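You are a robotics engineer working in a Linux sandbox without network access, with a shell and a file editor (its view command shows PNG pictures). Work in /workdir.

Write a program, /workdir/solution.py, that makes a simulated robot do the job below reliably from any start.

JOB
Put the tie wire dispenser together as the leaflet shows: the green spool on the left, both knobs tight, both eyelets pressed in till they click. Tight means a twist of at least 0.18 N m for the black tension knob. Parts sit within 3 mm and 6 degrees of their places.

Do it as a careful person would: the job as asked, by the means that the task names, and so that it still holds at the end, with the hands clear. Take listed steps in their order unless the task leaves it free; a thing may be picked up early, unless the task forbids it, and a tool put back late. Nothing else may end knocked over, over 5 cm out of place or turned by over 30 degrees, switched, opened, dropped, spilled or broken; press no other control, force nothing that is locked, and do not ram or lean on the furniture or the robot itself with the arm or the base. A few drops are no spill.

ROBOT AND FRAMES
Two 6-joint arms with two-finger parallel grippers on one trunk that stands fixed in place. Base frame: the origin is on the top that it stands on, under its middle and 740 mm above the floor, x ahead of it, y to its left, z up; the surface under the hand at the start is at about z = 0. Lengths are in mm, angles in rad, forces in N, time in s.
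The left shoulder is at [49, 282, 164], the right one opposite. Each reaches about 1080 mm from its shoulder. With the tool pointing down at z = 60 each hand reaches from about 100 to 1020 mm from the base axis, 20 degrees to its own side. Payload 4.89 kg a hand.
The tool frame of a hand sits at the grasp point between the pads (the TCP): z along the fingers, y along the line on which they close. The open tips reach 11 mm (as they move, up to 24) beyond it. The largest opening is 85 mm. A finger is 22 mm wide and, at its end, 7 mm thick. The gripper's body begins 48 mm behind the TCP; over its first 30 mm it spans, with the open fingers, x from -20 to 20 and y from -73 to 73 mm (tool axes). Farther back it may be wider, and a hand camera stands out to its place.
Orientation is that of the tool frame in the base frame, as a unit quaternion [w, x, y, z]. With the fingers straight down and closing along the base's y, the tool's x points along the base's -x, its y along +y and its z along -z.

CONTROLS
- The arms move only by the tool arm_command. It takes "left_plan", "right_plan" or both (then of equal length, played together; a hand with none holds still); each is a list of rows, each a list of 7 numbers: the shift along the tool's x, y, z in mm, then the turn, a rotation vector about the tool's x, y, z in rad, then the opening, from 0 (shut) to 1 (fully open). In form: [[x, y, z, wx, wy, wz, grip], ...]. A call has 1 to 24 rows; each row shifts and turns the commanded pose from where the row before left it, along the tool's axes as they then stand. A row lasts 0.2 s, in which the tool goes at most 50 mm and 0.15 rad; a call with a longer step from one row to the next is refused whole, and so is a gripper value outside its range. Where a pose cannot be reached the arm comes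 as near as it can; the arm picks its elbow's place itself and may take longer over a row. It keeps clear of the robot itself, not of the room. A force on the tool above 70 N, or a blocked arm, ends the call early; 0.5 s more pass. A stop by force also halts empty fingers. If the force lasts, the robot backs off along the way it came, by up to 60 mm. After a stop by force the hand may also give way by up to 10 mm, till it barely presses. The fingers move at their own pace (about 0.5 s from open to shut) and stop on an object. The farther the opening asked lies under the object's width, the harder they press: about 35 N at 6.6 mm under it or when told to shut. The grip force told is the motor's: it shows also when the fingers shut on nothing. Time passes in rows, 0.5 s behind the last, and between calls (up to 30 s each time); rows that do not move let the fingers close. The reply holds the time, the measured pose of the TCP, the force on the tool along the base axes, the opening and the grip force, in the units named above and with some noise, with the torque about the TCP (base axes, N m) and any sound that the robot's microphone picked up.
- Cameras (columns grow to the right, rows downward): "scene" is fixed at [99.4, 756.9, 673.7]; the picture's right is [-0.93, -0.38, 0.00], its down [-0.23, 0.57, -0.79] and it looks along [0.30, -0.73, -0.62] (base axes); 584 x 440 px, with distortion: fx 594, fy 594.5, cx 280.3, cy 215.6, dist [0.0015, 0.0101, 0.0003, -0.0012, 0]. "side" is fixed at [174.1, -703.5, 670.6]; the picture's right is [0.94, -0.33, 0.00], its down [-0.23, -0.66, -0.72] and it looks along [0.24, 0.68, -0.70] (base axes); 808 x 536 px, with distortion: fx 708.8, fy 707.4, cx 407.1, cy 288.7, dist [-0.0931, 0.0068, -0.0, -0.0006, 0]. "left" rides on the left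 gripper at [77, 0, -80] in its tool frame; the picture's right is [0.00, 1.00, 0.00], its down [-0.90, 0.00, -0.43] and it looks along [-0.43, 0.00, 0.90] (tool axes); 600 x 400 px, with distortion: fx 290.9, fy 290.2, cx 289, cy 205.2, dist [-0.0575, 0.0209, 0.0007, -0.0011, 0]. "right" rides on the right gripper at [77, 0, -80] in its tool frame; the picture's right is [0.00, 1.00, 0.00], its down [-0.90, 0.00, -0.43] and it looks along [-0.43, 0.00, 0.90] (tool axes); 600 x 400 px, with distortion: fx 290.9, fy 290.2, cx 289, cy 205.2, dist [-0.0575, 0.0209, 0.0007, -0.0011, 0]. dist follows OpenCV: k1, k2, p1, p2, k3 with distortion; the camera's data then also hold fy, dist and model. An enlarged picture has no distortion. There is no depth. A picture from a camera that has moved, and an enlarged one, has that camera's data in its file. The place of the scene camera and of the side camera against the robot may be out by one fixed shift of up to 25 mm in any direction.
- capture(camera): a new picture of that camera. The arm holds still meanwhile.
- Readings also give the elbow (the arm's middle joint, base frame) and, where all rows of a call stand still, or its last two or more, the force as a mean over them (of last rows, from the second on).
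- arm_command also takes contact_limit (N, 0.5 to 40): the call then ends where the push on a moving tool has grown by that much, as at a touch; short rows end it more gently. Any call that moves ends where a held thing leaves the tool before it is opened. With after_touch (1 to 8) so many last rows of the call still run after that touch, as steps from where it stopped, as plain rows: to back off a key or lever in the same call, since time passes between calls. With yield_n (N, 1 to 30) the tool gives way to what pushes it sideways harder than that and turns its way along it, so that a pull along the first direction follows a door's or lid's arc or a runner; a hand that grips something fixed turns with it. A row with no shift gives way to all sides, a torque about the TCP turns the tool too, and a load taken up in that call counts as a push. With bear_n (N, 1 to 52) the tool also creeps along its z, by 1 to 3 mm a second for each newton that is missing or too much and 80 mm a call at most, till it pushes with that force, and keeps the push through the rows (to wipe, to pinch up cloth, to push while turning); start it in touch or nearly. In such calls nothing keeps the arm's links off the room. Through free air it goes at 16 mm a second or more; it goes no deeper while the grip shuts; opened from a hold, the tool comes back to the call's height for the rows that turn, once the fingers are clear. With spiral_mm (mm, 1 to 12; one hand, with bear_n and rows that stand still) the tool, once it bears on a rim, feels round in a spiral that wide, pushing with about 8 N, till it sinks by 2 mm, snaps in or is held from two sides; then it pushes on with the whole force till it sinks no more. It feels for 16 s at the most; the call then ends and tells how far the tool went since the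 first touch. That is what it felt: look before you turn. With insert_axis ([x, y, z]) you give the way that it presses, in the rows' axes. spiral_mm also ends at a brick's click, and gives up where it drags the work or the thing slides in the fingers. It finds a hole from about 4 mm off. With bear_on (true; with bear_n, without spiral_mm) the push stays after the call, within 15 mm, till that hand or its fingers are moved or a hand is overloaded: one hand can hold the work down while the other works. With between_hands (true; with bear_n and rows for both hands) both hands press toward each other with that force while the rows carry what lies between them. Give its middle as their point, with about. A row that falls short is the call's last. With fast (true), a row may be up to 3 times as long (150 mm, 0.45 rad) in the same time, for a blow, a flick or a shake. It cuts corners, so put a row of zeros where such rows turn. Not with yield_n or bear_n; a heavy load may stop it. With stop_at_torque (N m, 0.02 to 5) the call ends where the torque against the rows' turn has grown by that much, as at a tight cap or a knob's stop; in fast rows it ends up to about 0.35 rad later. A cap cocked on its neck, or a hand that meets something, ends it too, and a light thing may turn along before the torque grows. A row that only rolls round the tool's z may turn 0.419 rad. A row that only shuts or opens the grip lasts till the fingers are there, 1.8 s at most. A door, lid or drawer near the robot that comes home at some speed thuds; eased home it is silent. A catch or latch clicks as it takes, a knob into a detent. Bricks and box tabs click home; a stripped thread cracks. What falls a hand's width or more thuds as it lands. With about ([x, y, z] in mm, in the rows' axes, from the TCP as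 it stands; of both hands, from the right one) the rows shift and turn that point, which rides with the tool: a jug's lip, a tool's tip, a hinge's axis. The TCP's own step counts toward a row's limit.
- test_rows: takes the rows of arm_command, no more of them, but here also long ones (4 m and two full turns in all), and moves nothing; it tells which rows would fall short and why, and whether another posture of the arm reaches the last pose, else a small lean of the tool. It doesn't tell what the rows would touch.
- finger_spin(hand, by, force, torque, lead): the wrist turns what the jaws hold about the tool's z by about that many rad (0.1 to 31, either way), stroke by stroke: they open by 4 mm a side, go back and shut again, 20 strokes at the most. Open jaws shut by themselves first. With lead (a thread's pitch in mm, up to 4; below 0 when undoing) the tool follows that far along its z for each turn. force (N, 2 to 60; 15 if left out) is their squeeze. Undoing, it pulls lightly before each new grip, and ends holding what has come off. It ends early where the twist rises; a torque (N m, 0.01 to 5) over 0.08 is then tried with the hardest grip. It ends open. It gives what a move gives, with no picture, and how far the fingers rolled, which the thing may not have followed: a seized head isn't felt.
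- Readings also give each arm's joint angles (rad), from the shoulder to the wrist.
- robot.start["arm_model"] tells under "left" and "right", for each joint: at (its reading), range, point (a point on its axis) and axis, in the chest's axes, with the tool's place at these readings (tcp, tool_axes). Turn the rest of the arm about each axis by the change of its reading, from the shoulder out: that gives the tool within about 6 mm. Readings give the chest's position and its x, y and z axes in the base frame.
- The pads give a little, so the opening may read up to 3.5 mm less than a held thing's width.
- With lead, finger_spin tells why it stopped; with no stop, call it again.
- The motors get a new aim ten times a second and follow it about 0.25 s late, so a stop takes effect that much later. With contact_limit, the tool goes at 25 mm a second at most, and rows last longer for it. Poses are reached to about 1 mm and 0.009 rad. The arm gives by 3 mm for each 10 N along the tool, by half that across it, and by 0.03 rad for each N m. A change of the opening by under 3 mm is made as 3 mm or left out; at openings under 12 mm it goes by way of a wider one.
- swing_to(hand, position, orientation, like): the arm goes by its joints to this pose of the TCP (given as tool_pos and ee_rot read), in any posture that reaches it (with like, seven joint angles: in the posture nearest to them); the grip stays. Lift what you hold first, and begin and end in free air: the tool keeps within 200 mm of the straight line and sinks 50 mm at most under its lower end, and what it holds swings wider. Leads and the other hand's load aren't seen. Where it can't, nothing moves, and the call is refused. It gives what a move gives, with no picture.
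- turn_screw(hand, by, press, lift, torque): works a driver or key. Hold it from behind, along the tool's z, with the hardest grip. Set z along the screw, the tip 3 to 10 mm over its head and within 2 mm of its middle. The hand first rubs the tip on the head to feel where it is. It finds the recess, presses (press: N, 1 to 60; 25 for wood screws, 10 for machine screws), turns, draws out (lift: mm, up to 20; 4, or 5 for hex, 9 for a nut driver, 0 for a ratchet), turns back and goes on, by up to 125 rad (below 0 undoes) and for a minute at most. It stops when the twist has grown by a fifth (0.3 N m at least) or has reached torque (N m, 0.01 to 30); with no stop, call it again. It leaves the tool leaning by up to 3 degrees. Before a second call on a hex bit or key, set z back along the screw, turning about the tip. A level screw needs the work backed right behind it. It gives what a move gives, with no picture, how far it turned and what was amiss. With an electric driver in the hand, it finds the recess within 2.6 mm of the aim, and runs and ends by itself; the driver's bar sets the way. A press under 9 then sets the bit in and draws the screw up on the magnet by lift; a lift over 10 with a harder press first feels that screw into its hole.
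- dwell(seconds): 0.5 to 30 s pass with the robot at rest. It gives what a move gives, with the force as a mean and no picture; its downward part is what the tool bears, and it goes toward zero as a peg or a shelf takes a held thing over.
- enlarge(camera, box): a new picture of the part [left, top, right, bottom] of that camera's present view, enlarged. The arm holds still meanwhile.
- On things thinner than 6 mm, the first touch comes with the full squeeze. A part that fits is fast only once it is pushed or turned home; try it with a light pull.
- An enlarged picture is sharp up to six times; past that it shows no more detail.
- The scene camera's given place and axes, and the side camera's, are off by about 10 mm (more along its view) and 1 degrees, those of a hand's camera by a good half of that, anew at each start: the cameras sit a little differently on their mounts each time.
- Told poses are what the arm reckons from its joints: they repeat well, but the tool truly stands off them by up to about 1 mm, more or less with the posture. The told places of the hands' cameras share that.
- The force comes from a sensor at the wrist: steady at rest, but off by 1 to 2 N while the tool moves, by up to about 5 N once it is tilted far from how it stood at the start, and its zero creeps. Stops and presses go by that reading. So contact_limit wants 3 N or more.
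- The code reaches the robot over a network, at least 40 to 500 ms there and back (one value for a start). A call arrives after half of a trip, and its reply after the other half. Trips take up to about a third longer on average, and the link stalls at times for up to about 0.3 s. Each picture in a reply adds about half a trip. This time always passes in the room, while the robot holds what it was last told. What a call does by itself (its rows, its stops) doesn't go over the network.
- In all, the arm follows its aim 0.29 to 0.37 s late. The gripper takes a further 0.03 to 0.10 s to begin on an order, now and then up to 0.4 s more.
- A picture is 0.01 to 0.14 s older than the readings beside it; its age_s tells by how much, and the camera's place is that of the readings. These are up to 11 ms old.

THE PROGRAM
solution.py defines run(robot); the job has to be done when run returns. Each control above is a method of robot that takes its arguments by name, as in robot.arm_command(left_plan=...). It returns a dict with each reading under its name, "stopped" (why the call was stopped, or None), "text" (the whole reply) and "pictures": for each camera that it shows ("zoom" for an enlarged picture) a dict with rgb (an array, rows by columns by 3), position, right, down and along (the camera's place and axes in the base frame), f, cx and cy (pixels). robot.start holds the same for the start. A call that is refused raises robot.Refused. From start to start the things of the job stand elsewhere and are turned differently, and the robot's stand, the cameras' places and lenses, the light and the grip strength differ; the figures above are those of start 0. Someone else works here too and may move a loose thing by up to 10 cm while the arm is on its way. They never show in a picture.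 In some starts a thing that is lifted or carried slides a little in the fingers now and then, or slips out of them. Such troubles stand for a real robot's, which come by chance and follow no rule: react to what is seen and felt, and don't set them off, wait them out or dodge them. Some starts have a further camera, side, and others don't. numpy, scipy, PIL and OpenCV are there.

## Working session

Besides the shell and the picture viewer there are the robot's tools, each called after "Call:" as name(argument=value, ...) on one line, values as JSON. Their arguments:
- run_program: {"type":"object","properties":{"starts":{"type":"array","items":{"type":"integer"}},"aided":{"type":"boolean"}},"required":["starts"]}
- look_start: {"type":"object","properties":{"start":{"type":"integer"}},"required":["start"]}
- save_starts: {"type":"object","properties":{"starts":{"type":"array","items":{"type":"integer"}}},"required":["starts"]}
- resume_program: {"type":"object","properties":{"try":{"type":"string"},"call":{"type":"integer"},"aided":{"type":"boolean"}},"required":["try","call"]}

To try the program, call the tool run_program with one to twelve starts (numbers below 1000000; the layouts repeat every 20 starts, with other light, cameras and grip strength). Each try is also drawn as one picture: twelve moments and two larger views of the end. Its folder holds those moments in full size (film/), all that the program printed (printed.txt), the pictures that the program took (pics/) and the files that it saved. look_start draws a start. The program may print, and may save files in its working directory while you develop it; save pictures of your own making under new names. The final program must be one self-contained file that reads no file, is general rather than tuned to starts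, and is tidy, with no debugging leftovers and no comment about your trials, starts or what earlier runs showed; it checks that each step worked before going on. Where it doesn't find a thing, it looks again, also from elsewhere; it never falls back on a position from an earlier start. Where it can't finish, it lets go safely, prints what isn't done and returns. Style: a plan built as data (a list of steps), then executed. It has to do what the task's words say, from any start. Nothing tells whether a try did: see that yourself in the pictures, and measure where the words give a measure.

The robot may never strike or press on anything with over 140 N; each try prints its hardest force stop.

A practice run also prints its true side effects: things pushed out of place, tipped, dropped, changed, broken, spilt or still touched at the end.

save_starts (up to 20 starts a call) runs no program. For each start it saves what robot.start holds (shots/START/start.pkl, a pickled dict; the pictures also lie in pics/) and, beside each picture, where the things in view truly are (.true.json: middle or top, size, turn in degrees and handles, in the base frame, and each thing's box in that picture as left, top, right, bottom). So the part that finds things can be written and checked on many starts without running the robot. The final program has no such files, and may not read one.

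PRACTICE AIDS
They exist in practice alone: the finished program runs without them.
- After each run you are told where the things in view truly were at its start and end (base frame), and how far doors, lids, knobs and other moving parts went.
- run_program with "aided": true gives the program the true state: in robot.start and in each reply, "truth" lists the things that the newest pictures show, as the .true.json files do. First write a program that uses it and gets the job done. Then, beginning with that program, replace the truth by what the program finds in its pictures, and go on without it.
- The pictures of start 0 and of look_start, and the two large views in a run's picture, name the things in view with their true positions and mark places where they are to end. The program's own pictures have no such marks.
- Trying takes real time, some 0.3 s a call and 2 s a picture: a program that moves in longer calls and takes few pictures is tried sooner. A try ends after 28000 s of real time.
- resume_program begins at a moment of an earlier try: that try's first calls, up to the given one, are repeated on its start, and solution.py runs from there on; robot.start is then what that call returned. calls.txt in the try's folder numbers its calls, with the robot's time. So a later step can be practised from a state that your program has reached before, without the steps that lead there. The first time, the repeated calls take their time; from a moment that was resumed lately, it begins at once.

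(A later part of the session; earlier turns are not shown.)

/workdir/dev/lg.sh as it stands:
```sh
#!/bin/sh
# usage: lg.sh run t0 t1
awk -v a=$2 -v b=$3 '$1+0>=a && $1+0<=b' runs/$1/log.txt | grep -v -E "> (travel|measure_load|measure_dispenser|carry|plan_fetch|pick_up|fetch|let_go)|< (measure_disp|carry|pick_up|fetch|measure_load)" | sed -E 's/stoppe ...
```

```bash
cd /workdir; sh dev/lg.sh 020_start18 722 771 170 | grep -v -E "^ [0-9.]+ (<|>|!)"; grep -h -E "snap|click" runs/020_start{9,5,6,15,16}/log.txt | cut -c1-150 | sed -E 's/ +/ /g'
```

```text
 725.6 c450 R 14 [347.6 91.8 136.6] F [0. -0.5 -0.3] w 18.0 g 40.8 j6 0.04 
 725.6 #092 fit_held <guide eyelet [347.5 92.1 116.1] z[0.006 0.002 1. ]> -> <guide eyelet [347.3 92.4 116. ] z[0.011 0.008 1. ]> m 0.87 err [-1.8 0.4 0.5] tilt 1/1 0.1s
 725.6 #093 refit <guide bridge [332.6 31.1 84.5]> -> <guide bridge [331.4 31.7 84.4]> m 0.69 err [-1.6 1.7 0.4] tilt 0/0 0.1s
 727.3 c453 R 1 [333.1 78.8 135.8] F [0.2 -0.7 -0.3] w 18.0 g 40.5 j6 0.05 
 728.3 c454 R 1 [332.2 79. 124.4] F [-0.7 -0.6 -0.7] w 18.0 g 40.7 j6 0.05 
 729.6 c455 R 3 {'CL': 5.5} [332.9 79.1 121.3] F [-0.6 -0.6 0.5] w 18.0 g 40.5 j6 0.05 STOP3 touch
 731.2 c456 R 4 {'CL': 6.5} [332.8 78.8 134.8] F [-0.1 -0.4 -0.4] w 18.0 g 40.0 j6 0.05 
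 733.3 c458 R 4 [347.9 90.8 136.7] F [-0.1 -0.4 -0.2] w 18.0 g 40.8 j6 0.04 
 733.3 #094 fit_held <guide eyelet [347.4 91.5 116.1] z[-0.001 -0.001 1. ]> -> <guide eyelet [347.3 92.1 116.3] z[0.004 0.003 1. ]> m 0.86 err [-1.7 0.1 0.8] tilt 0/1 0.1
 733.3 #095 refit <guide bridge [332.6 31.1 84.5]> -> <guide bridge [331.3 31.8 84.4]> m 0.69 err [-1.7 1.8 0.4] tilt 0/0 0.1s
 735.0 c461 R 1 [332.8 78.4 136.5] F [0. -0.9 -0.5] w 18.0 g 40.8 j6 0.05 
 736.0 c462 R 1 [333.1 78.6 124.7] F [-0.1 -0.9 -0.4] w 18.0 g 40.5 j6 0.06 
 737.3 c463 R 3 {'CL': 5.5} [333.5 78.7 121.4] F [-0.4 -0.2 0.6] w 18.0 g 40.8 j6 0.06 STOP3 touch
 741.1 c464 R 2 {'bear_n': 9, 'spiral_mm': 3, 'insert_axis': [0.01270415702238679, -0.0009259174046202864, 0.9998963686038292]} [333. 77.4 114.6] F [-0.4 -0.8 0.7] w 17.7
 742.3 c465 R 1 [334. 77.5 114.3] F [0.2 -1. -0.5] w 29.7 g 0.0 j6 0.04 
 743.9 c466 R 4 [333.9 77.3 166.7] F [-0.4 -0.4 -0.7] w 29.7 g 0.0 j6 0.04 
 743.9 #096 refit <guide eyelet [332.9 79.1 94. ]> -> <guide eyelet [332.4 79.4 93. ]> m 0.87 err [-0.6 1.4 -0.5] tilt 0/0 0.0s
 745.7 c469 R 2 [332.8 78.7 168.2] F [0. -0.2 -0.8] w 29.7 g 0.1 j6 0.05 
 745.7 #097 refit <guide eyelet [332.9 79.1 94. ]> -> <guide eyelet [332.4 79.2 92.8]> m 0.88 err [-0.6 1.2 -0.7] tilt 0/0 0.0s
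 747.2 c471 R 1 [332.8 78.7 168.2] F [0. -0.1 -0.9] w 0.0 g 33.1 j6 0.05 
 748.6 c472 R 3 [332.9 78.9 128.2] F [0. -0.7 -0.4] w 0.0 g 32.5 j6 0.05 
 749.9 c473 R 2 {'CL': 4} [332.9 78.9 122.5] F [-0.3 -0.5 0.5] w 0.0 g 32.7 j6 0.04 STOP2 touch
 752.3 c474 R 8 {'bear_n': 24} [333.2 79.1 122.4] F [-2. -5.7 23.3] w 0.0 g 30.9 j6 0.04 
 753.9 c475 R 4 [332.4 79.1 129.7] F [-0.2 -0.9 -0.9] w 0.0 g 32.8 j6 0.04 
 754.9 c476 R 1 [332.3 78.9 131.6] F [-0.3 -0.3 -0.9] w 0.0 g 32.9 j6 0.05 
 756.1 c477 R 1 [332.1 78.9 128.4] F [-0.7 -0.2 -1. ] w 0.0 g 33.3 j6 0.04 
 757.5 c478 R 3 {'CL': 4} [332.6 79. 122.4] F [-0.4 0.1 0.2] w 0.0 g 33.1 j6 0.04 STOP3 touch
 760.0 c479 R 8 {'bear_n': 32} [333.3 79. 122.4] F [-2.8 -7.2 32.9] w 0.0 g 30.8 j6 0.04 
 761.5 c480 R 4 [332.6 78.6 128.6] F [-0.3 -0.4 -1.1] w 0.0 g 33.4 j6 0.04 
 762.5 c481 R 1 [332.5 79. 131.6] F [0.1 -0.2 -0.6] w 0.0 g 33.7 j6 0.04 
 763.6 c482 R 1 [332.5 79.1 128.7] F [0.3 -0.6 -0.2] w 0.0 g 32.9 j6 0.05 
 765.0 c483 R 3 {'CL': 4} [332.5 79. 122.2] F [-0.4 -0.5 0.9] w 0.0 g 33.5 j6 0.05 STOP3 touch
 767.4 c484 R 8 {'bear_n': 40} [333. 79. 122.3] F [-3.6 -8.8 37.7] w 0.0 g 31.3 j6 0.05 
 769.2 c485 R 5 [332. 78.9 127.5] F [-0.5 -0.6 -0.7] w 0.0 g 32.9 j6 0.05 
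 770.2 c486 R 1 [332.3 78.7 132.4] F [-0.3 -0.7 -0.7] w 0.0 g 33.4 j6 0.04 
 770.2 PRINT left eyelet clicked home: the eyelet doesn't click
 768.6 c481 R 8 {'bear_n': 24} [334.4 77.8 121.8] F [-1.9 -5.7 24.6] Tz 0.000 w 0.0 g 17.0 j6 0.03 snap 
 811.1 c514 R 8 {'bear_n': 24} [334. -18. 122.] F [-1.9 -5.5 23.2] Tz 0.010 w 0.0 g 17.2 j6 -0.09 snap 
 692.9 c454 R 8 {'bear_n': 24} [333.6 77.4 121.4] F [-1. -1.9 23.6] Tz 0.020 w 0.0 g 28.3 j6 0.04 snap 
 728.9 c487 R 8 {'bear_n': 24} [334.6 -18.7 121.5] F [-2.5 -5.3 25.1] Tz 0.010 w 0.0 g 27.3 j6 -0.09 snap 
 779.4 c453 R 8 {'bear_n': 24} [284.5 78.6 122. ] F [-0.5 -2.5 24.1] Tz 0.020 w 0.0 g 25.2 j6 0.11 snap 
 821.6 c486 R 8 {'bear_n': 24} [283.8 -16.9 122.3] F [-0.7 -4.8 23.4] Tz 0.010 w 0.0 g 25.1 j6 -0.01 snap 
 661.9 c417 R 8 {'bear_n': 24} [333.5 77.5 121.6] F [-1.4 -5.1 24. ] Tz 0.020 w 0.0 g 19.8 j6 0.05 snap 
 701.6 c450 R 8 {'bear_n': 24} [334.1 -18.5 121.7] F [-1.9 -3.9 22.9] Tz 0.010 w 0.0 g 19.6 j6 -0.09 snap 
 677.7 c429 R 8 {'bear_n': 24} [333.1 78.7 122. ] F [-1.4 -2.3 23.4] Tz 0.000 w 0.0 g 29.1 j6 0.06 snap 
 730.5 c471 R 8 {'bear_n': 24} [334.1 -18.3 121.9] F [-2.2 -2.7 22.8] Tz 0.000 w 0.0 g 28.6 j6 -0.09 snap 
```

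```bash
cd /workdir && sh dev/lg.sh 020_start0 690 736 190 | grep -v -E "^ [0-9.]+ (!)" | tail -42
```

```text
 703.5 c419 R 18 [370. -559.9 399.5] F [0. 0.4 0.1] w 85.2 g 0.0 j6 -0.83 
 703.5 > grasp left <guide eyelet [314.4 -169.2 23.2] z[0.914 0.406 0.004]> <top tau 60 held [0. 0. 21.6] z[0.866 0. -0.5 ]> 36 <guide eyelet [314.4 -169.2 23.2] z[0.914 0.406 0.004]>
 709.6 c421 L 24 [349.5 -154.3 131.1] F [1.5 -0.5 -1.6] Tz -0.060 w 35.5 g 0.0 j6 -2.06 
 710.9 c422 L 3 [352.5 -152.6 94.6] F [1.5 -0.8 -1.7] Tz -0.080 w 35.5 g 0.0 j6 -2.06 
 710.9 #087 refit <guide eyelet [314.4 -169.2 23.2] z[0.914 0.406 0.004]> -> <guide eyelet [315. -167. 23.2] z[0.914 0.406 0.004]> m 0.88 err [0.8 1.6 0.1] tilt 90/90 0.0s
 712.2 c424 L 2 [335.4 -157.9 63.7] F [1.9 -0.6 -1.4] Tz -0.070 w 35.5 g 0.1 j6 -2.05 
 714.1 c425 L 6 {'CL': 6.0} [324.6 -162.7 42. ] F [1.5 -0.5 -1.2] w 35.5 g 0.1 j6 -2.03 
 715.2 c426 L 1 [325.4 -162.5 42.1] F [1.5 -0.8 -1.9] Tz -0.070 w 18.0 g 34.6 j6 -2.03 
 717.1 c427 L 6 {'CL': 6.5} [325.4 -163.2 66.9] F [1.6 -0.7 -2.3] Tz -0.080 w 18.0 g 35.1 j6 -2.03 
 717.1 > set_down left <goal [314.3 -169.4 26. ]>
 717.1 > hover left <goal [314.3 -169.4 26. ]>
 723.9 c429 L 24 [330.9 -178.8 104.4] F [3.8 -1.9 -3. ] w 18.0 g 35.0 j6 0.15 
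 725.2 c430 L 3 [330.9 -179. 53.3] F [3.8 -2.1 -2.8] w 18.0 g 35.0 j6 0.16 
 725.2 < hover <placing [314.3 -169.4 26. ] drop 0>
 725.2 #088 fit_held <guide eyelet [314.3 -169.1 42.2] z[-0.001 0.004 1. ]> -> <guide eyelet [314.3 -169.2 42.1] z[-0.006 0.007 1. ]> m 0.87 err [-0.7 0.8 2.6] tilt 1/1 0.1s
 727.2 c432 L 6 {'CL': 5} [330.7 -178.9 39.4] F [3.9 -1.9 -2.2] w 18.0 g 34.7 j6 0.16 STOP6 touch
 728.3 c433 L 1 [330.7 -178.9 39.3] F [3.9 -1.7 -3.1] w 29.5 g 0.1 j6 0.16 
 729.8 c434 L 4 [331.1 -179.2 79.2] F [3.3 -1.8 -3.4] w 30.0 g 0.0 j6 0.16 
 729.8 > inspect right <guide eyelet [314.2 -169. 28.7] z[0.001 -0.003 1. ]>
 729.8 PRINT left eyelet set in: the left hand has no clear way
 729.8 > recover
 731.3 c435 L 1 [331.1 -179.1 79.1] F [3.5 -1.9 -3.6] w 40.0 g 0.1 j6 0.16 
 734.0 c436 L 10 [331.3 -179.7 200. ] F [4.2 -2.4 -3.6] w 40.0 g 0.1 j6 0.16 
 734.9 c437 R 1 [370.2 -559.8 399.5] F [0.2 0.7 0.4] w 85.2 g 0.1 j6 -0.83 
 734.9 > place <seat guide eyelet +48>
 734.9 > inspect right <guide eyelet [314.2 -169. 28.7] z[0.001 -0.003 1. ]>
 734.9 PRINT left eyelet set in: the left hand has no clear way
 734.9 > recover
 736.0 c438 L 1 [331.3 -179.5 200.9] F [3.6 -2.1 -3.6] w 50.0 g 0.1 j6 0.16 
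```

```bash
cd /workdir && sh dev/lg.sh 020_start11 845 1215 200 | grep -E "fit_held|pick|PRINT|< inspect|left the tool" | cut -c1-190 | head -34
```

```text
 850.3 c525 R 8 [368.8 -75.2 137.1] F [-0.2 0.1 0.1] w 0.0 g 18.4 j6 -0.03 STOP6 the held thing left the tool; 
 850.3 PRINT right eyelet set in: the guide eyelet is no longer in the right hand
 889.6 < inspect <guide eyelet [409.6 -130.3 19.3] z[0.009 0.001 -1. ]>
 889.6 < plan_fetch <pick right <top tau 180 held [0. 0. 20.6]> open 36 ELSEWHERE cost 12.1>
 928.3 #112 fit_held <guide eyelet [314.2 -190.6 35.1] z[0.001 -0.01 -1. ]> -> <guide eyelet [314.2 -190.1 34.8] z[-0.002 -0.026 -1. ]> m 0.76 err [0.2 -1. 0.3] tilt 179/180 0.1s
 939.4 < inspect <guide eyelet [315. -190.8 19.2] z[0.004 -0.003 -1. ]>
 939.4 < plan_fetch <pick right <top tau 180 held [0. 0. 20.6]> open 36 ELSEWHERE cost 12.1>
 972.8 #116 fit_held <guide eyelet [315.4 -191.2 35. ] z[-0. -0.004 -1. ]> -> <guide eyelet [315.1 -190.9 34.7] z[-0.002 -0.001 -1. ]> m 0.78 err [0.1 -0.9 0.2] tilt 180/180 0.1s
 983.8 < inspect <guide eyelet [314.8 -191.7 19.3] z[0.008 0.004 -1. ]>
 983.8 < plan_fetch <pick right <top tau 180 held [0. 0. 20.6]> open 36 ELSEWHERE cost 12.1>
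1016.3 c610 R 14 [313.9 -190.9 56.3] F [-0.3 0.2 0.3] w 0.0 g 19.5 j6 1.55 STOP12 the held thing left the tool; 
1016.3 PRINT right eyelet set in: the guide eyelet is no longer in the right hand
1037.6 < inspect <guide eyelet [312.5 -189.8 19.4] z[0.022 0.014 -1. ]>
1037.6 < plan_fetch <pick right <top tau 180 held [0. 0. 20.6]> open 36 ELSEWHERE cost 12.1>
1071.5 #124 fit_held <guide eyelet [314.4 -191.2 36.5] z[0.009 -0.022 -1. ]> -> <guide eyelet [314.3 -193.4 32.3] z[0.009 -0.019 -1. ]> m 0.80 err [0.3 -2.3 -3.2] tilt 179/180 1.2s
1083.9 < inspect <guide eyelet [313.9 -189.7 19.2] z[0.005 -0.002 -1. ]>
1083.9 < plan_fetch <pick right <top tau 180 held [0. 0. 20.6]> open 36 ELSEWHERE cost 12.1>
1115.7 #128 fit_held <guide eyelet [314.5 -190.8 35.5] z[-0.001 -0.008 -1. ]> -> <guide eyelet [313.9 -190.4 34.9] z[-0.007 -0.002 -1. ]> m 0.78 err [-0.1 -0.4 -0.6] tilt 180/180 0.1s
1126.5 < inspect <guide eyelet [314.9 -191.3 19.3] z[0.005 0.005 -1. ]>
1126.5 < plan_fetch <pick right <top tau 180 held [0. 0. 20.6]> open 36 ELSEWHERE cost 12.1>
1158.5 #132 fit_held <guide eyelet [315.1 -191.6 35.8] z[0.001 -0.006 -1. ]> -> <guide eyelet [315.8 -194. 31.8] z[-0.001 0. -1. ]> m 0.78 err [0.8 -3. -3.7] tilt 180/180 1.0s
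1170.7 < inspect <guide eyelet [314.4 -190. 19.3] z[0.008 0.004 -1. ]>
1170.7 < plan_fetch <pick right <top tau 180 held [0. 0. 20.6]> open 36 ELSEWHERE cost 12.1>
1203.9 #136 fit_held <guide eyelet [313.8 -190.5 35.4] z[0.001 -0.014 -1. ]> -> <guide eyelet [313.9 -192.7 31.2] z[0. -0.008 -1. ]> m 0.78 err [0.9 -2.7 -3.3] tilt 180/180 0.9s
1209.5 PRINT right eyelet set in: the guide eyelet can't be had in a fit grip
```

```bash
cd /workdir && cat src/00_head.py src/10_geometry.py src/20_parts.py src/40_arm.py src/45_planning.py
```

```text
"""Assembles the tie wire dispenser as its leaflet shows."""
import itertools
from contextlib import suppress
from dataclasses import dataclass, replace
from functools import cached_property, lru_cache

import cv2
import numpy as np
from scipy.linalg import block_diag
from scipy.spatial.transform import Rotation


# ---------------------------------------------------------------------------
# Geometry
# ---------------------------------------------------------------------------
X_AXIS, Y_AXIS, UP = np.eye(3)


def rot(vector):
    return Rotation.from_rotvec(vector).as_matrix()


def rotvec(matrix):
    return Rotation.from_matrix(matrix).as_rotvec()


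def norm(v):
    return np.linalg.norm(v, axis=-1)


def unit(v):
    v = np.asarray(v, float)
    return v / np.maximum(norm(v), 1e-9)[..., None]


def angle(a, b):
    return np.arccos(np.clip(np.sum(unit(a) * unit(b), -1), -1, 1))


def turn_onto(a, b):
    """The least rotation that takes direction a to direction b."""
    axis = np.cross(a, b)
    if norm(axis) < 1e-9:
        axis = np.cross(a, X_AXIS if abs(a[0]) < 0.9 else Y_AXIS)
    return rot(unit(axis) * angle(a, b))


def downward(yaw=0.0, pitch=0.0):
    """Tool axes with the fingers down; a positive pitch swings them toward the camera's side."""
    return rot(UP * yaw) @ np.diag([-1.0, 1.0, -1.0]) @ rot(Y_AXIS * pitch)


class Pose:
    """A rigid placement: position p and axes R."""

    def __init__(self, p=(0, 0, 0), R=np.eye(3)):
        self.p, self.R = np.array(p, float), np.array(R, float)

    def __matmul__(self, other):
        return Pose(self.world(other.p), self.R @ other.R)

    @property
    def z(self):
        return self.R[:, 2]

    def inverse(self):
        return Pose(-self.p @ self.R, self.R.T)

    def world(self, points):
        return np.asarray(points, float) @ self.R.T + self.p

    def local(self, points):
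        return (np.asarray(points, float) - self.p) @ self.R

    def shifted(self, shift):
        return Pose(self.p + shift, self.R)

    def toward(self, other, share):
        turn = rot(rotvec(self.R.T @ other.R) * share)
        return Pose(self.p + (other.p - self.p) * share, self.R @ turn)

    def gap(self, other):
        """Distance and angle to another pose."""
        return norm(other.p - self.p), norm(rotvec(self.R.T @ other.R))


def circle(x, y, z, radius, count):
    a = (np.arange(count) + 0.5) * 2 * np.pi / count
    radial = np.stack([np.cos(a), np.sin(a), 0 * a], 1)
    return radial * radius + [x, y, z], np.cross(UP, radial)


def line(a, b, spacing):
    a, b = np.asarray(a, float), np.asarray(b, float)
    count = int(np.clip(norm(b - a) / spacing + 0.3, 2, 60))
    share = (np.arange(count)[:, None] + 0.5) / count
    return a + (b - a) * share, np.tile(unit(b - a), (count, 1))


class Shape:
    """A solid of upright rods (x, y, z0, z1, r) and boxes (x0, x1, y0, y1, z0, z1).

    rims (x, y, z, r) are circles seen on its faces; spacing is that of its edge samples.
    """

    def __init__(self, rods=(), boxes=(), rims=(), spacing=2.5):
        self.rods = np.array(rods, float).reshape(-1, 5)
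        self.boxes = np.sort(np.array(boxes, float).reshape(-1, 3, 2), axis=2)
        self.spacing = spacing
        circles = [(x, y, z, r) for x, y, z0, z1, r in self.rods for z in (z0, z1)] + list(rims)
        edges = [circle(*c, int(np.clip(6.3 * c[3] / spacing, 16, 48))) for c in circles]
        for box in self.boxes:
            corners = np.array(list(itertools.product(*box)))
            edges += [line(corners[i], corners[i | bit], spacing)
                      for i in range(8) for bit in (1, 2, 4) if not i & bit]
        self.points, self.tangents = (np.concatenate(e) for e in zip(*edges))
        self.radius = norm(self.points).max()
        ends = np.concatenate([self.boxes[:, :, 0], self.boxes[:, :, 1], self.points])
        self.middle, self.half = (ends.max(0) + ends.min(0)) / 2, np.ptp(ends, axis=0) / 2

    def outline(self, eye):
        """Points and tangents of all edges, with the rods' flanks as they show from eye."""
        edges = [(self.points, self.tangents)]
        for x, y, z0, z1, r in self.rods:
            bearing = np.arctan2(eye[1] - y, eye[0] - x)
            spread = np.arccos(r / max(np.hypot(eye[0] - x, eye[1] - y), r))
            for a in (bearing - spread, bearing + spread):
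                foot = [x + r * np.cos(a), y + r * np.sin(a)]
                edges.append(line(foot + [z0], foot + [z1], self.spacing))
        return (np.concatenate(e) for e in zip(*edges))

    def hides(self, points, eye, grow=-0.15):
        """Which of the points the solid, grown by that much, hides from eye."""
        ray = eye - points + 1e-9
        hidden = np.zeros(len(points), bool)
        for box in self.boxes:
            t = np.sort((box + [-grow, grow] - points[:, :, None]) / ray[:, :, None], axis=2)
            hidden |= np.maximum(t[:, :, 0].max(1), 0) < np.minimum(t[:, :, 1].min(1), 1)
        for x, y, z0, z1, r in self.rods:
            t = np.sort(([z0 - grow, z1 + grow] - points[:, 2:]) / ray[:, 2:], axis=1)
            offset, flat = points[:, :2] - [x, y], ray[:, :2]
            a = np.sum(flat ** 2, 1)
            middle = -np.sum(offset * flat, 1) / a
            half = np.sqrt(np.maximum(middle ** 2 - (np.sum(offset ** 2, 1) - (r + grow) ** 2) / a, 0))
            hidden |= (np.maximum(np.maximum(t[:, 0], middle - half), 0)
                       < np.minimum(np.minimum(t[:, 1], middle + half), 1))
        return hidden

    def distance(self, points):
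        """Signed distance of points from the solid."""
        excesses = [np.abs(points - box.mean(1)) - np.ptp(box, axis=1) / 2 for box in self.boxes]
        excesses += [np.stack([norm(points[..., :2] - [x, y]) - r,
                               np.abs(points[..., 2] - (z0 + z1) / 2) - (z1 - z0) / 2], -1)
                     for x, y, z0, z1, r in self.rods]
        return np.min([norm(np.maximum(e, 0)) + np.minimum(e.max(-1), 0) for e in excesses], axis=0)


# ---------------------------------------------------------------------------
# The dispenser's parts, the work board and the gripper
# ---------------------------------------------------------------------------
@dataclass(frozen=True, eq=False)
class Kind:
    """A sort of part. Its origin is the middle of the body that the fingers take, z its axis."""
    name: str
    shape: Shape
    width: float        # across that body
    height: float       # of that body
    stand: float        # of the origin over a top that the part stands on
    colour: str
    count: int
    reversible: bool = True


def ring(radius, height, bore, spacing):
    return Shape([(0, 0, -height / 2, height / 2, radius)], spacing=spacing,
                 rims=[(0, 0, -height / 2, bore), (0, 0, height / 2, bore)])


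SPOOL = Shape([(0, 0, -25, -22, 27.4), (0, 0, -22, 22, 26.4), (0, 0, 22, 25, 27.4)],
              rims=[(0, 0, -25, 7.5), (0, 0, 25, 7.5)], spacing=4)
EYELET_HOLE_Y, LEG_Y = 48.0, 72.0
PAD = Kind("brake pad", ring(20.78, 8.4, 6.3, 2.8), 42, 9, 4.5, "cork", 2)
GREEN_SPOOL = Kind("green spool", SPOOL, 54.8, 50, 25, "green", 1)
BARE_SPOOL = Kind("bare spool", SPOOL, 54.8, 50, 25, "grey", 1)
COLLAR = Kind("thrust collar", ring(12.87, 11.4, 6.4, 2), 26, 12, 6, "blue", 2)
KNOB = Kind("tension knob", Shape([(0, 0, -5, 5, 15.65), (0, 0, -10.5, -5, 9.3)],
                                  rims=[(0, 0, 5.5, 15.15), (0, 0, 5.5, 4.8), (0, 0, -10.5, 5)], spacing=2.2),
            31.6, 11, 10.5, "black", 2, False)
EYELET = Kind("guide eyelet", Shape([(0, 0, -4.5, 4.5, 9), (0, 0, -12, -4.5, 4.75)],
                                    rims=[(0, 0, 5, 8.5), (0, 0, 5, 3.75)], spacing=1.5),
              18, 10, 12, "white", 2, False)
BRIDGE = Kind("guide bridge", Shape([(0, s * LEG_Y, -54, -4, 5) for s in (-1, 1)], [(-11, 11, -84, 84, -4, 4)],
                                    [(0, s * EYELET_HOLE_Y, z, 5.4) for s in (-1, 1) for z in (-4, 4)], 4),
              22, 8, 54, "grey", 1, False)
KINDS = (GREEN_SPOOL, BARE_SPOOL, PAD, COLLAR, BRIDGE, KNOB, EYELET)

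# Foot and board share one frame: its origin lies on the board under the middle of the foot.
SPINDLE_X, SPINDLE_Y, SPINDLE_TOP = 27.3, 48.0, 95.0
SOCKET_X, BOARD_TOP = -41.7, 14.0
FOOT = Shape(
    [rod for s in (-1, 1) for rod in ((SOCKET_X, s * LEG_Y, 15.5, 30.8, 10.75),
                                      (SPINDLE_X, s * SPINDLE_Y, 15.5, 82.8, 5.9),
                                      (SPINDLE_X, s * SPINDLE_Y, 84.8, 94, 3.9))],
    [(-63.85, 63.85, -93.73, 93.73, 1, 14.7)],
    [rim for s in (-1, 1) for rim in ((SOCKET_X, s * LEG_Y, 30.8, 5.9),
                                      (SPINDLE_X, s * SPINDLE_Y, SPINDLE_TOP, 3))])
SOCKETS = Shape(FOOT.rods[::3], rims=[(SOCKET_X, s * LEG_Y, 30.8, 5.9) for s in (-1, 1)], spacing=1.5)
BOARD = Shape(boxes=[(-160, 140, -430, 430, -BOARD_TOP, 0), (-73, 73, -103, 103, 0, 6),
                     (73, 107, -379.5, -200.5, 0, 14), (-17, 17, -337, -233, 0, 7.5)], spacing=8)
SHEET, SHEET_LEAN = Shape(boxes=[(0, 0.5, -210, 210, 0, 306)], spacing=6), 0.524
LEAFLET = Shape(boxes=[(-4, 170, -215, 215, -20, 312)], spacing=15)
BEHIND_BOARD = Shape(boxes=[(-20, 170, -350, 350, -20, 312)], spacing=15)
MAST = Shape(boxes=[(-130, 80, -45, 45, 0, 120), (-130, 25, -45, 45, 0, 900)], spacing=15)
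TABLE = Shape(boxes=[(-400, 900, -1200, 1200, -100, 0)], spacing=900)
WALL = Shape(boxes=[(380, 700, -1200, 1200, 0, 1500)], spacing=900)
ARM_BASES = Shape([(60, y, 0, 20, 80) for y in (-420, 420)])


@dataclass(eq=False)
class Thing:
    """A solid at a place; kind is set where it is one of the parts."""
    shape: Shape
    pose: Pose
    kind: Kind = None

    def moved(self, pose):
        return Thing(self.shape, pose, self.kind)

    def hides(self, points, eye, grow=-0.15):
        return self.shape.hides(self.pose.local(points), self.pose.local(eye), grow)

    @cached_property
    def points(self):
        return self.pose.world(self.shape.points)

    @cached_property
    def middle(self):
        return self.pose.world(self.shape.middle)

    def distance(self, points, enough=np.inf):
        """Signed distances of points from the solid; those over enough may be given too small."""
        local = self.pose.local(points)
        result = (np.abs(local - self.shape.middle) - self.shape.half).max(-1)
        near = result < enough
        if near.any():
            result[near] = self.shape.distance(local[near])
        return result

    def gap(self, other, enough):
        """The distance from another thing, up to enough."""
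        if norm(self.middle - other.middle) - norm(self.shape.half) - norm(other.shape.half) > enough:
            return enough
        return min(self.distance(other.points, enough).min(), other.distance(self.points, enough).min(), enough)

    def edges(self, eye):
        """Points and tangents of the edges that face the eye."""
        local_eye = self.pose.local(eye)
        points, tangents = self.shape.outline(local_eye)
        shown = ~self.shape.hides(points, local_eye)
        return self.pose.world(points[shown]), tangents[shown] @ self.pose.R.T


def part_at(kind, pose):
    return Thing(kind.shape, pose, kind)


MAX_OPENING, PAD_HALF, PAD_LENGTH = 85.0, 11.0, 37.5
CAMERA = Pose([77, 0, -80], np.array([[0, 1, 0], [-0.9023, 0, -0.4311], [-0.4311, 0, 0.9023]]).T)
CAMERA_PITCH = 0.4456       # the pitch of the tool at which its camera looks straight down


def tip(opening):
    """How far the fingertips reach beyond the TCP."""
    return np.sqrt(57.3 ** 2 - (opening / 2 - 6) ** 2) - 33.1


@lru_cache(None)
def fingers(opening):
    """Both fingers in the tool frame, pads first."""
    y, z = opening / 2, tip(opening)
    links = [(PAD_HALF, y, y + 7.5, z - PAD_LENGTH, z),
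             (PAD_HALF, y + 7, y + 14, z - PAD_LENGTH, z - 6),
             (14, y + 7, y + 23, z - PAD_LENGTH, z - 22),
             (20, y, y + 32, z - 58, z - PAD_LENGTH)]
    return Shape(boxes=[(-x, x, s * y0, s * y1, z0, z1) for x, y0, y1, z0, z1 in links for s in (-1, 1)],
                 spacing=3.5)


HAND = Shape([(0, 0, -142, -102, 43)],
             [(-22, 22, -30, 30, -102, -48), (-20, 20, -70, 70, -100, -52),
              (62, 102, -24, 24, -114, -72), (38, 70, -16, 16, -142, -105), (-58, -28, -22, 22, -122, -78)],
             spacing=12)


# ---------------------------------------------------------------------------
# The arms, and keeping them clear of things
# ---------------------------------------------------------------------------
SHOULDER = np.array([60.0, -420.0, 164.0])      # on the right arm's base axis
UPPER_ARM, FOREARM, WRIST_SIDE, WRIST_AHEAD, TOOL_LENGTH = 425.0, 392.0, 134.0, 100.0, 242.0
JOINT_LOW, JOINT_HIGH = np.array([(-1.7, 2.4), (-1.4, 1.7), (0.4, 2.775), (-1.0, 4.5), (0.4, 2.74), (-2.95, 2.95)]).T
# From the base to the flange: each link's radius and the number of balls that stand for it.
LINKS = ((85, 3), (75, 4), (55, 8), (62, 3), (45, 8), (48, 3), (48, 3), (46, 3))
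BALL_LINK = np.repeat(np.arange(len(LINKS)), [count for _, count in LINKS])
BALL_SHARE = np.concatenate([np.linspace(0, 1, count) for _, count in LINKS])[:, None]
BALL_RADIUS = np.array(LINKS)[BALL_LINK, 0]
JOINT_CAP = 14.0                                # by how much a joint's housing stands out of its ball
FINGER_MARGIN, HAND_MARGIN, LINK_MARGIN, TRAVEL_SLACK = 1.2, 5.0, 10.0, 15.0
ROW_SHIFT, ROW_TURN, ROW_ROLL = 45.0, 0.135, 0.41


class Arm:
    """An arm's kinematics, elbow up. The last joint counts as a roll about the tool's z."""

    def __init__(self, side):
        self.side, self.mirror = side, np.array([1.0, -side, 1.0])

    def mirrored(self, pose):
        return Pose(pose.p * self.mirror, pose.R * self.mirror * self.mirror[:, None])

    def joints(self, pose, leeway=0.0):
        """The joint angles that give the pose; None if it is out of reach."""
        pose = self.mirrored(pose)
        wrist = pose.p - TOOL_LENGTH * pose.z - SHOULDER
        radius = np.hypot(wrist[0], wrist[1])
        if radius < WRIST_SIDE + 20 - 100 * min(leeway, 0.1):
            return None
        swing = np.arctan2(wrist[1], wrist[0]) - np.arcsin(WRIST_SIDE / radius)
        out = np.array([np.cos(swing), np.sin(swing), 0])
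        bend = np.arccos(np.clip(pose.z[1] * out[0] - pose.z[0] * out[1], -1, 1))
        lean = np.arctan2(-pose.z @ out, -pose.z[2])
        ahead = np.cos(lean) * out - np.sin(lean) * UP
        a, b = (wrist - WRIST_AHEAD * ahead) @ out, wrist[2] - WRIST_AHEAD * ahead[2]
        elbow = np.arccos(np.clip((a * a + b * b - UPPER_ARM ** 2 - FOREARM ** 2) / (2 * UPPER_ARM * FOREARM), -1, 1))
        lift = np.arctan2(a, b) - np.arctan2(FOREARM * np.sin(elbow), UPPER_ARM + FOREARM * np.cos(elbow))
        roll = np.arctan2(ahead @ pose.R[:, 1], -ahead @ pose.R[:, 0])
        q = np.array([swing, lift, elbow, lift + elbow - lean, bend, -self.side * roll])
        return q if np.all((q > JOINT_LOW - leeway) & (q < JOINT_HIGH + leeway)) else None
< truncated lines 339-395 >
...    return None
        shares = np.linspace(0, 1, 13)
        poses = [self.arm.chain(first + (last - first) * share)[0] for share in shares]
        rows = np.cumsum([0] + [np.max(np.divide(a.gap(b), (0.9 * ROW_SHIFT, 0.95 * ROW_TURN))) + 1e-6
                                for a, b in zip(poses, poses[1:])])
        return [self.arm.chain(first + (last - first) * share)[0]
                for share in np.interp(np.linspace(0, rows[-1], int(rows[-1]) + 2), rows, shares)]

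    def routes(self, start, goal, opening, load):
        """Clear ways to the goal, the lowest first: up, across and down."""
        def slack(pose):
            return self.slack(pose, opening, load, 0.1)

        @lru_cache(None)
        def climb(pose, level):
            """Poses from this one to the level, straight up or else slanting away from the arm's base."""
            rise, least = level - pose.p[2], min(slack(pose), 0) - 1
            if rise <= 0:
                return [pose]
            outward = unit((pose.p - SHOULDER * self.arm.mirror) * [1, 1, 0])
            legs = (straight(pose, pose.shifted(rise * (UP + slant * outward)), 30) for slant in (0, 0.5, 1.2))
            return next(([pose] + leg for leg in legs if all(slack(p) > least for p in leg)), None)

        levels = [level for level in range(60, 480, 35) if level > min(start.p[2], goal.p[2]) + 15]
        tightest = max(min(0, slack(start), slack(goal)) - 2, -15)
        for wanted, level in itertools.product((TRAVEL_SLACK, 5, tightest), [0] + levels):
            up, down = climb(start, level), climb(goal, level)
            across = up and down and self.swing(up[-1], down[-1])
            if across and all(slack(pose) >= wanted for pose in down[-1:] + across):
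                yield up[1:] + across[1:] + down[-2::-1]


# ---------------------------------------------------------------------------
# Choosing grips and poses
# ---------------------------------------------------------------------------
MAX_LEAN = np.radians(62)       # of the tool from straight down
APPROACH = 60.0                 # from where the hand takes its last look to where it grips
YAWS = np.arange(24) * np.pi / 12
NEXT_FACE = {"bottom": "side", "side": "top"}


@dataclass(frozen=True, eq=False)
class Grip:
    """A way to hold a part: from which face, tilted by how much about the closing line, and the part in the tool."""
    face: str
    tilt: float
    width: float
    held: Pose
    cost: float

    def tool(self, part_pose):
        return part_pose @ self.held.inverse()


@dataclass(eq=False)
class Goal:
    """Poses, any of which will do for a part; how high over them it comes free, and how far it may be dropped."""
    poses: list
    entry: float
    drop: float
    roll: float = None      # of the wrist, if one is wished


OTHER_HAND, ELSEWHERE = Goal([], 0, 0), Goal([], 0, 0)


@dataclass(eq=False)
class Placing:
    """A pose chosen from a goal, and how high over it the part is let go."""
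    pose: Pose
    drop: float
    cost: float


@dataclass(eq=False)
class Pick:
    """How a hand takes a part, and where it brings it."""
    hand: object
    part: Thing
    grip: Grip
    opening: float
    goal: Goal
    cost: float


def grips_across(face, frame, width, height, tilt, sideways, depths, cost=0.0):
    """Grips, the best first, on a body whose height runs along the frame's z and whose width along its y."""
    axes = downward(0, tilt).T
    touching = np.linspace(-height / 2, height / 2, 41)[:, None] * axes[:, 2]
    errors = np.array([(0.7, 0, 0), (-0.7, 0, 0), (0, 0, 0.7)])[:, None]
    grips = []
    for x, depth in itertools.product(sideways, depths):
        points = touching + [x, 0, -depth] + errors
        on_pad = (np.abs(points[..., 0]) < PAD_HALF) & (points[..., 2] < 0) & (points[..., 2] > -PAD_LENGTH)
        cover = on_pad.mean(1).min() * height
        if cover > max(3.8, 0.3 * height):
            thinness = max(0, 1 - cover / min(0.8 * height, 26)) + 0.4 * max(0, 1 - (depth + cover * abs(np.cos(tilt)) / 2) / 6)
            grips.append(Grip(face, tilt, width, Pose([x, 0, tip(width) - depth], axes) @ frame.inverse(),
                              cost + 3 * thinness + 0.02 * abs(x) + 0.005 * depth))
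    return sorted(grips, key=lambda grip: grip.cost)


@lru_cache(None)
def grip_families(kind):
    """All grips on a kind of part, grouped by how the part is turned in the tool."""
    if kind is BRIDGE:
        faces = [("top", 0, 22, 8), ("side", 1, 8, 22), ("side", -1, 8, 22), ("bottom", 2, 22, 8)]
        families = [grips_across(face, Pose([0, station, 0], rot(Y_AXIS * quarters * np.pi / 2) @ rot(UP * np.pi / 2)),
                                 width, height, tilt, [0], (8, 6, 4, 2.5, 1, -1), (station / 40) ** 2)
                    for face, quarters, width, height in faces for station in (0, -25, 25, -45, 45)
                    for tilt in np.radians([0, -20, 20, -40, 40])]
    else:
        flush = kind.height / 2 - 1.5
        families = [grips_across("top", Pose(), kind.width, kind.height, np.radians(degrees),
                                 (0, -4, 4, -6.5, 6.5, -8.5, 8.5) if degrees else [0],
                                 (12, 7, 2, -4, -9) if kind.shape is SPOOL else
                                 flush + np.array([0, -1, -2, -3] + [1.5, 3, 5] * (degrees != 0)))
                    for degrees in range(-165, 181, 15) if abs(degrees) <= 90 or not kind.reversible]
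    return [family for family in families if family]


def same_placements(part, skew=0.0):
    """Poses that the part's symmetry makes one and the same; for a round part, a choice of them turned by skew."""
    if part.kind is BRIDGE:
        return [part.pose @ Pose(R=rot(UP * yaw)) for yaw in (0, np.pi)]
    axis = part.pose.z
    bearing = np.arctan2(axis[1], axis[0]) if axis[2] < 0.995 else 0
    axes = turn_onto(UP, axis) @ rot(UP * (bearing + skew))
    flips = (0, np.pi) if part.kind.reversible else (0,)
    return [Pose(part.pose.p, axes @ rot(Y_AXIS * flip) @ rot(UP * yaw)) for flip in flips for yaw in YAWS]


def awkwardness(arm, tool, roll=0.0):
    """A cost for how the arm stands at this pose; infinite where it can't."""
    lean = np.arccos(np.clip(-tool.z[2], -1, 1))
    q = arm.joints(tool) if lean < MAX_LEAN else None
    if q is None:
        return np.inf
    return 1.5 * lean ** 2 + 0.08 * (q[5] - roll) ** 2 + 8 * max(0, q[2] - 2.65) + 3 * max(0, abs(q[0]) - 1.1)


def cheapest(options, work_out):
    """The cheapest result of work_out over (least cost, *arguments) options, trying as few as it can."""
    best = None
    for least, *arguments in sorted(options, key=lambda option: option[0]):
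        if least > (best.cost - 0.05 if best else 1e3):
            break
        result = work_out(least, *arguments)
        if result and (best is None or result.cost < best.cost):
            best = result
    return best


def plan_placing(space, grip, goal):
    """The best way to bring a part, so held, straight down to the goal; None if there is none."""
    def slack(pose, rise):
        tool = grip.tool(pose).shifted(UP * rise)
        return min(space.slack(tool, opening) for opening in (grip.width, grip.width + 14))

    def work_out(cost, pose):
        if any(slack(pose, rise) < 0 for rise in np.linspace(goal.drop, goal.entry + 30, 4)):
            return None
        return Placing(pose, goal.drop, cost + 0.15 * max(0, 6 - slack(pose, goal.drop + 6)))

    weight = 1 if goal.roll is None else 5
    best = cheapest([(weight * awkwardness(space.arm, grip.tool(pose), goal.roll or 0), pose) for pose in goal.poses],
                    work_out)
    while best and best.drop > 0 and slack(best.pose, max(best.drop - 3, 0)) >= 0:
        best.drop = max(best.drop - 3, 0)
    return best


def fingertip_gaps(space, tools, openings, spread):
    """For each pose of the tool, the least gap of its fingertips if they come down that far off to any side."""
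    tips = np.vstack([shape.points[shape.points[:, 2] > tip(opening) - 7]
                      for opening in openings for shape in [fingers(round(opening))]])
    points = np.array([tool.world(tips) for tool in tools])[:, None]
    points = points + spread * np.array([X_AXIS, -X_AXIS, Y_AXIS, -Y_AXIS])[:, None]
    return np.min([thing.distance(points, 5).min((1, 2)) for thing in space.things
                   if thing.distance(tools[0].p[None], 90)[0] < 90] + [np.full(len(tools), 5)], axis=0)


def clear_grips(space, part, family):
    """Grips of a family for which there is room, the best first, with the opening to come in with and the cost."""
    tools = [grip.tool(part.pose) for grip in family]
    if space.slack(tools[0].shifted(-tools[0].z * 20), family[0].width, None, 0.05) < -12:
        return
    options, failures = [], 0
    for play, spread, cost in ((18, 5, 0), (14, 1.5, 0.8), (8, 0.5, 2)):
        opening = family[0].width + play
        gaps = fingertip_gaps(space, tools, (family[0].width, opening), spread)
        options += [(grip.cost + cost, grip, tool, opening)
                    for grip, tool, gap in zip(family, tools, gaps) if gap >= FINGER_MARGIN]
    for cost, grip, tool, opening in sorted(options, key=lambda option: option[0]):
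        if (min(body.gap(part, 3) for body in hand_at(tool, opening)) > 2.5 and space.slack(tool, grip.width) >= 0
                and all(space.slack(tool.shifted(-tool.z * back), opening) >= 0 for back in (0, 20, 40, APPROACH))
                and space.slack(tool.shifted(UP * 40), grip.width) >= 0):
            yield grip, opening, cost
        elif (failures := failures + 1) == 6:
            return


def plan_pick(spaces, part, goals_for):
    """The best way for one of the hands to take the part; None if there is none.

    spaces gives each hand's space and cost; goals_for(grip) where a grip could bring the part, and at what cost.
    """
    @lru_cache(None)
    def can_reach(hand, grip, goal):
        if goal is OTHER_HAND:
            return passing_grip(grip)
        return goal is ELSEWHERE or plan_placing(spaces[hand][0], grip, goal)

    def work_out(least, hand, family, pose, goal):
        for grip, opening, cost in itertools.islice(clear_grips(spaces[hand][0], part.moved(pose), family), 8):
            if can_reach(hand, grip, goal):
                return Pick(hand, part.moved(pose), grip, opening, goal, least - family[0].cost + cost)
        return None

    def options(skew):
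        for family, pose in itertools.product(grip_families(part.kind), same_placements(part, skew)):
            for hand, (space, hand_cost) in spaces.items():
                least = hand_cost + family[0].cost + awkwardness(space.arm, family[0].tool(pose))
                yield from ((least + cost, hand, family, pose, goal) for goal, cost in goals_for(family[0]))

    return next(filter(None, (cheapest(options(skew), work_out) for skew in (0, 0.09, -0.09))), None)


def lies_open(space, part):
    """Whether the hand could come at a round part, so placed, from within 45 degrees of its axis."""
    axis = part.pose.z
    for axis in (axis, -axis) if part.kind.reversible else (axis,):
        yaw, lean = np.arctan2(axis[1], axis[0]), np.clip(angle(axis, UP) - np.pi / 4, 0, MAX_LEAN)
        for axes in (downward(yaw, lean), downward(yaw + np.pi, -lean)):
            tool = Pose(part.pose.p, axes)
            if all(space.slack(tool.shifted(-tool.z * back), part.kind.width) > 5 for back in (50, APPROACH + 30)):
                return True
    return False


def passing_grip(giving):
    """The grip in which the other hand can take the bridge over, with the bridge in that hand; None if none."""
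    giver = hand_at(giving.held.inverse(), giving.width + 12)
    options = []
    for family in grip_families(BRIDGE):
        if family[0].tilt == 0 and family[0].face == NEXT_FACE.get(giving.face):
            for yaw in (0, np.pi):
                grip = replace(family[0], held=family[0].held @ Pose(R=rot(UP * yaw)))
                tool = grip.held.inverse()
                if all(a.gap(b, 8) > 6 for back in (0, 30) for opening in (grip.width, grip.width + 18)
                       for a in hand_at(tool.shifted(-tool.z * back), opening) for b in giver):
                    options.append(grip)
    return min(options, key=lambda grip: grip.cost, default=None)


def plan_passing(giver_space, taker_space, giving, taking):
    """A pose in the air at which both hands can hold the bridge; None if there is none."""
    level = turn_onto(unit(giving.held.inverse().z + taking.held.inverse().z), -UP)
    poses = [Pose([x, y, 250], rot(UP * yaw) @ level) for x in (300, 370) for y in (-150, 0, 150) for yaw in YAWS]

    def work_out(least, pose):
        given, taken = giving.tool(pose), taking.tool(pose)
        load = part_at(BRIDGE, giving.held)
        giver_balls = giver_space.arm.chain(giver_space.arm.joints(given))[1]
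        shared = Space(taker_space.arm, taker_space.things, giver_balls)
        if all(giver_space.slack(given.shifted(-given.z * back), 40, load) >= TRAVEL_SLACK
               and shared.slack(taken.shifted(-taken.z * back), 40) >= 5 for back in (0, APPROACH + 20)):
            return Placing(pose, 0, least)
        return None

    def cost(pose):
        """Lowest where each hand comes from its own side."""
        return sum(awkwardness(space.arm, grip.tool(pose)) + 2 * space.arm.side * grip.tool(pose).z[1]
                   for space, grip in ((giver_space, giving), (taker_space, taking)))

    return cheapest([(cost(pose), pose) for pose in poses], work_out)


def aimed(point, distance, axes):
    """The pose of the tool, with these axes, whose camera looks at the point from that distance."""
    return Pose(point - axes @ (CAMERA.p + CAMERA.z * distance), axes)


def plan_look(space, present, target, distance, earlier):
    """A nearby pose from which the camera sees the target, and from another side than in the earlier views."""
    def work_out(cost, tool):
        eye = tool.world(CAMERA.p)
        if space.slack(tool, MAX_OPENING) < TRAVEL_SLACK:
            return None
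        hidden = np.any([thing.hides(target.points, eye, -2) for thing in space.things], axis=0).mean()
        return Placing(tool, 0, cost + 8 * hidden)

    point, now = target.pose.p, space.arm.joints(present, 0.1)
    options = []
    for yaw, pitch, farther in itertools.product(YAWS[::2], (-0.25, 0, 0.25, CAMERA_PITCH, 0.7), (0, 90)):
        tool = aimed(point, distance + farther, downward(yaw, pitch))
        q = space.arm.joints(tool)
        parallax = min([angle(tool.R @ CAMERA.z, point - view.camera.p) for view in earlier] + [0.58])
        if q is not None and parallax > 0.2:
            options.append((np.abs(q - (q if now is None else now)).sum() + awkwardness(space.arm, tool)
                            + farther / 30 + 25 * (0.58 - parallax), tool))
    best = cheapest(options, work_out)
    return best and best.pose
```

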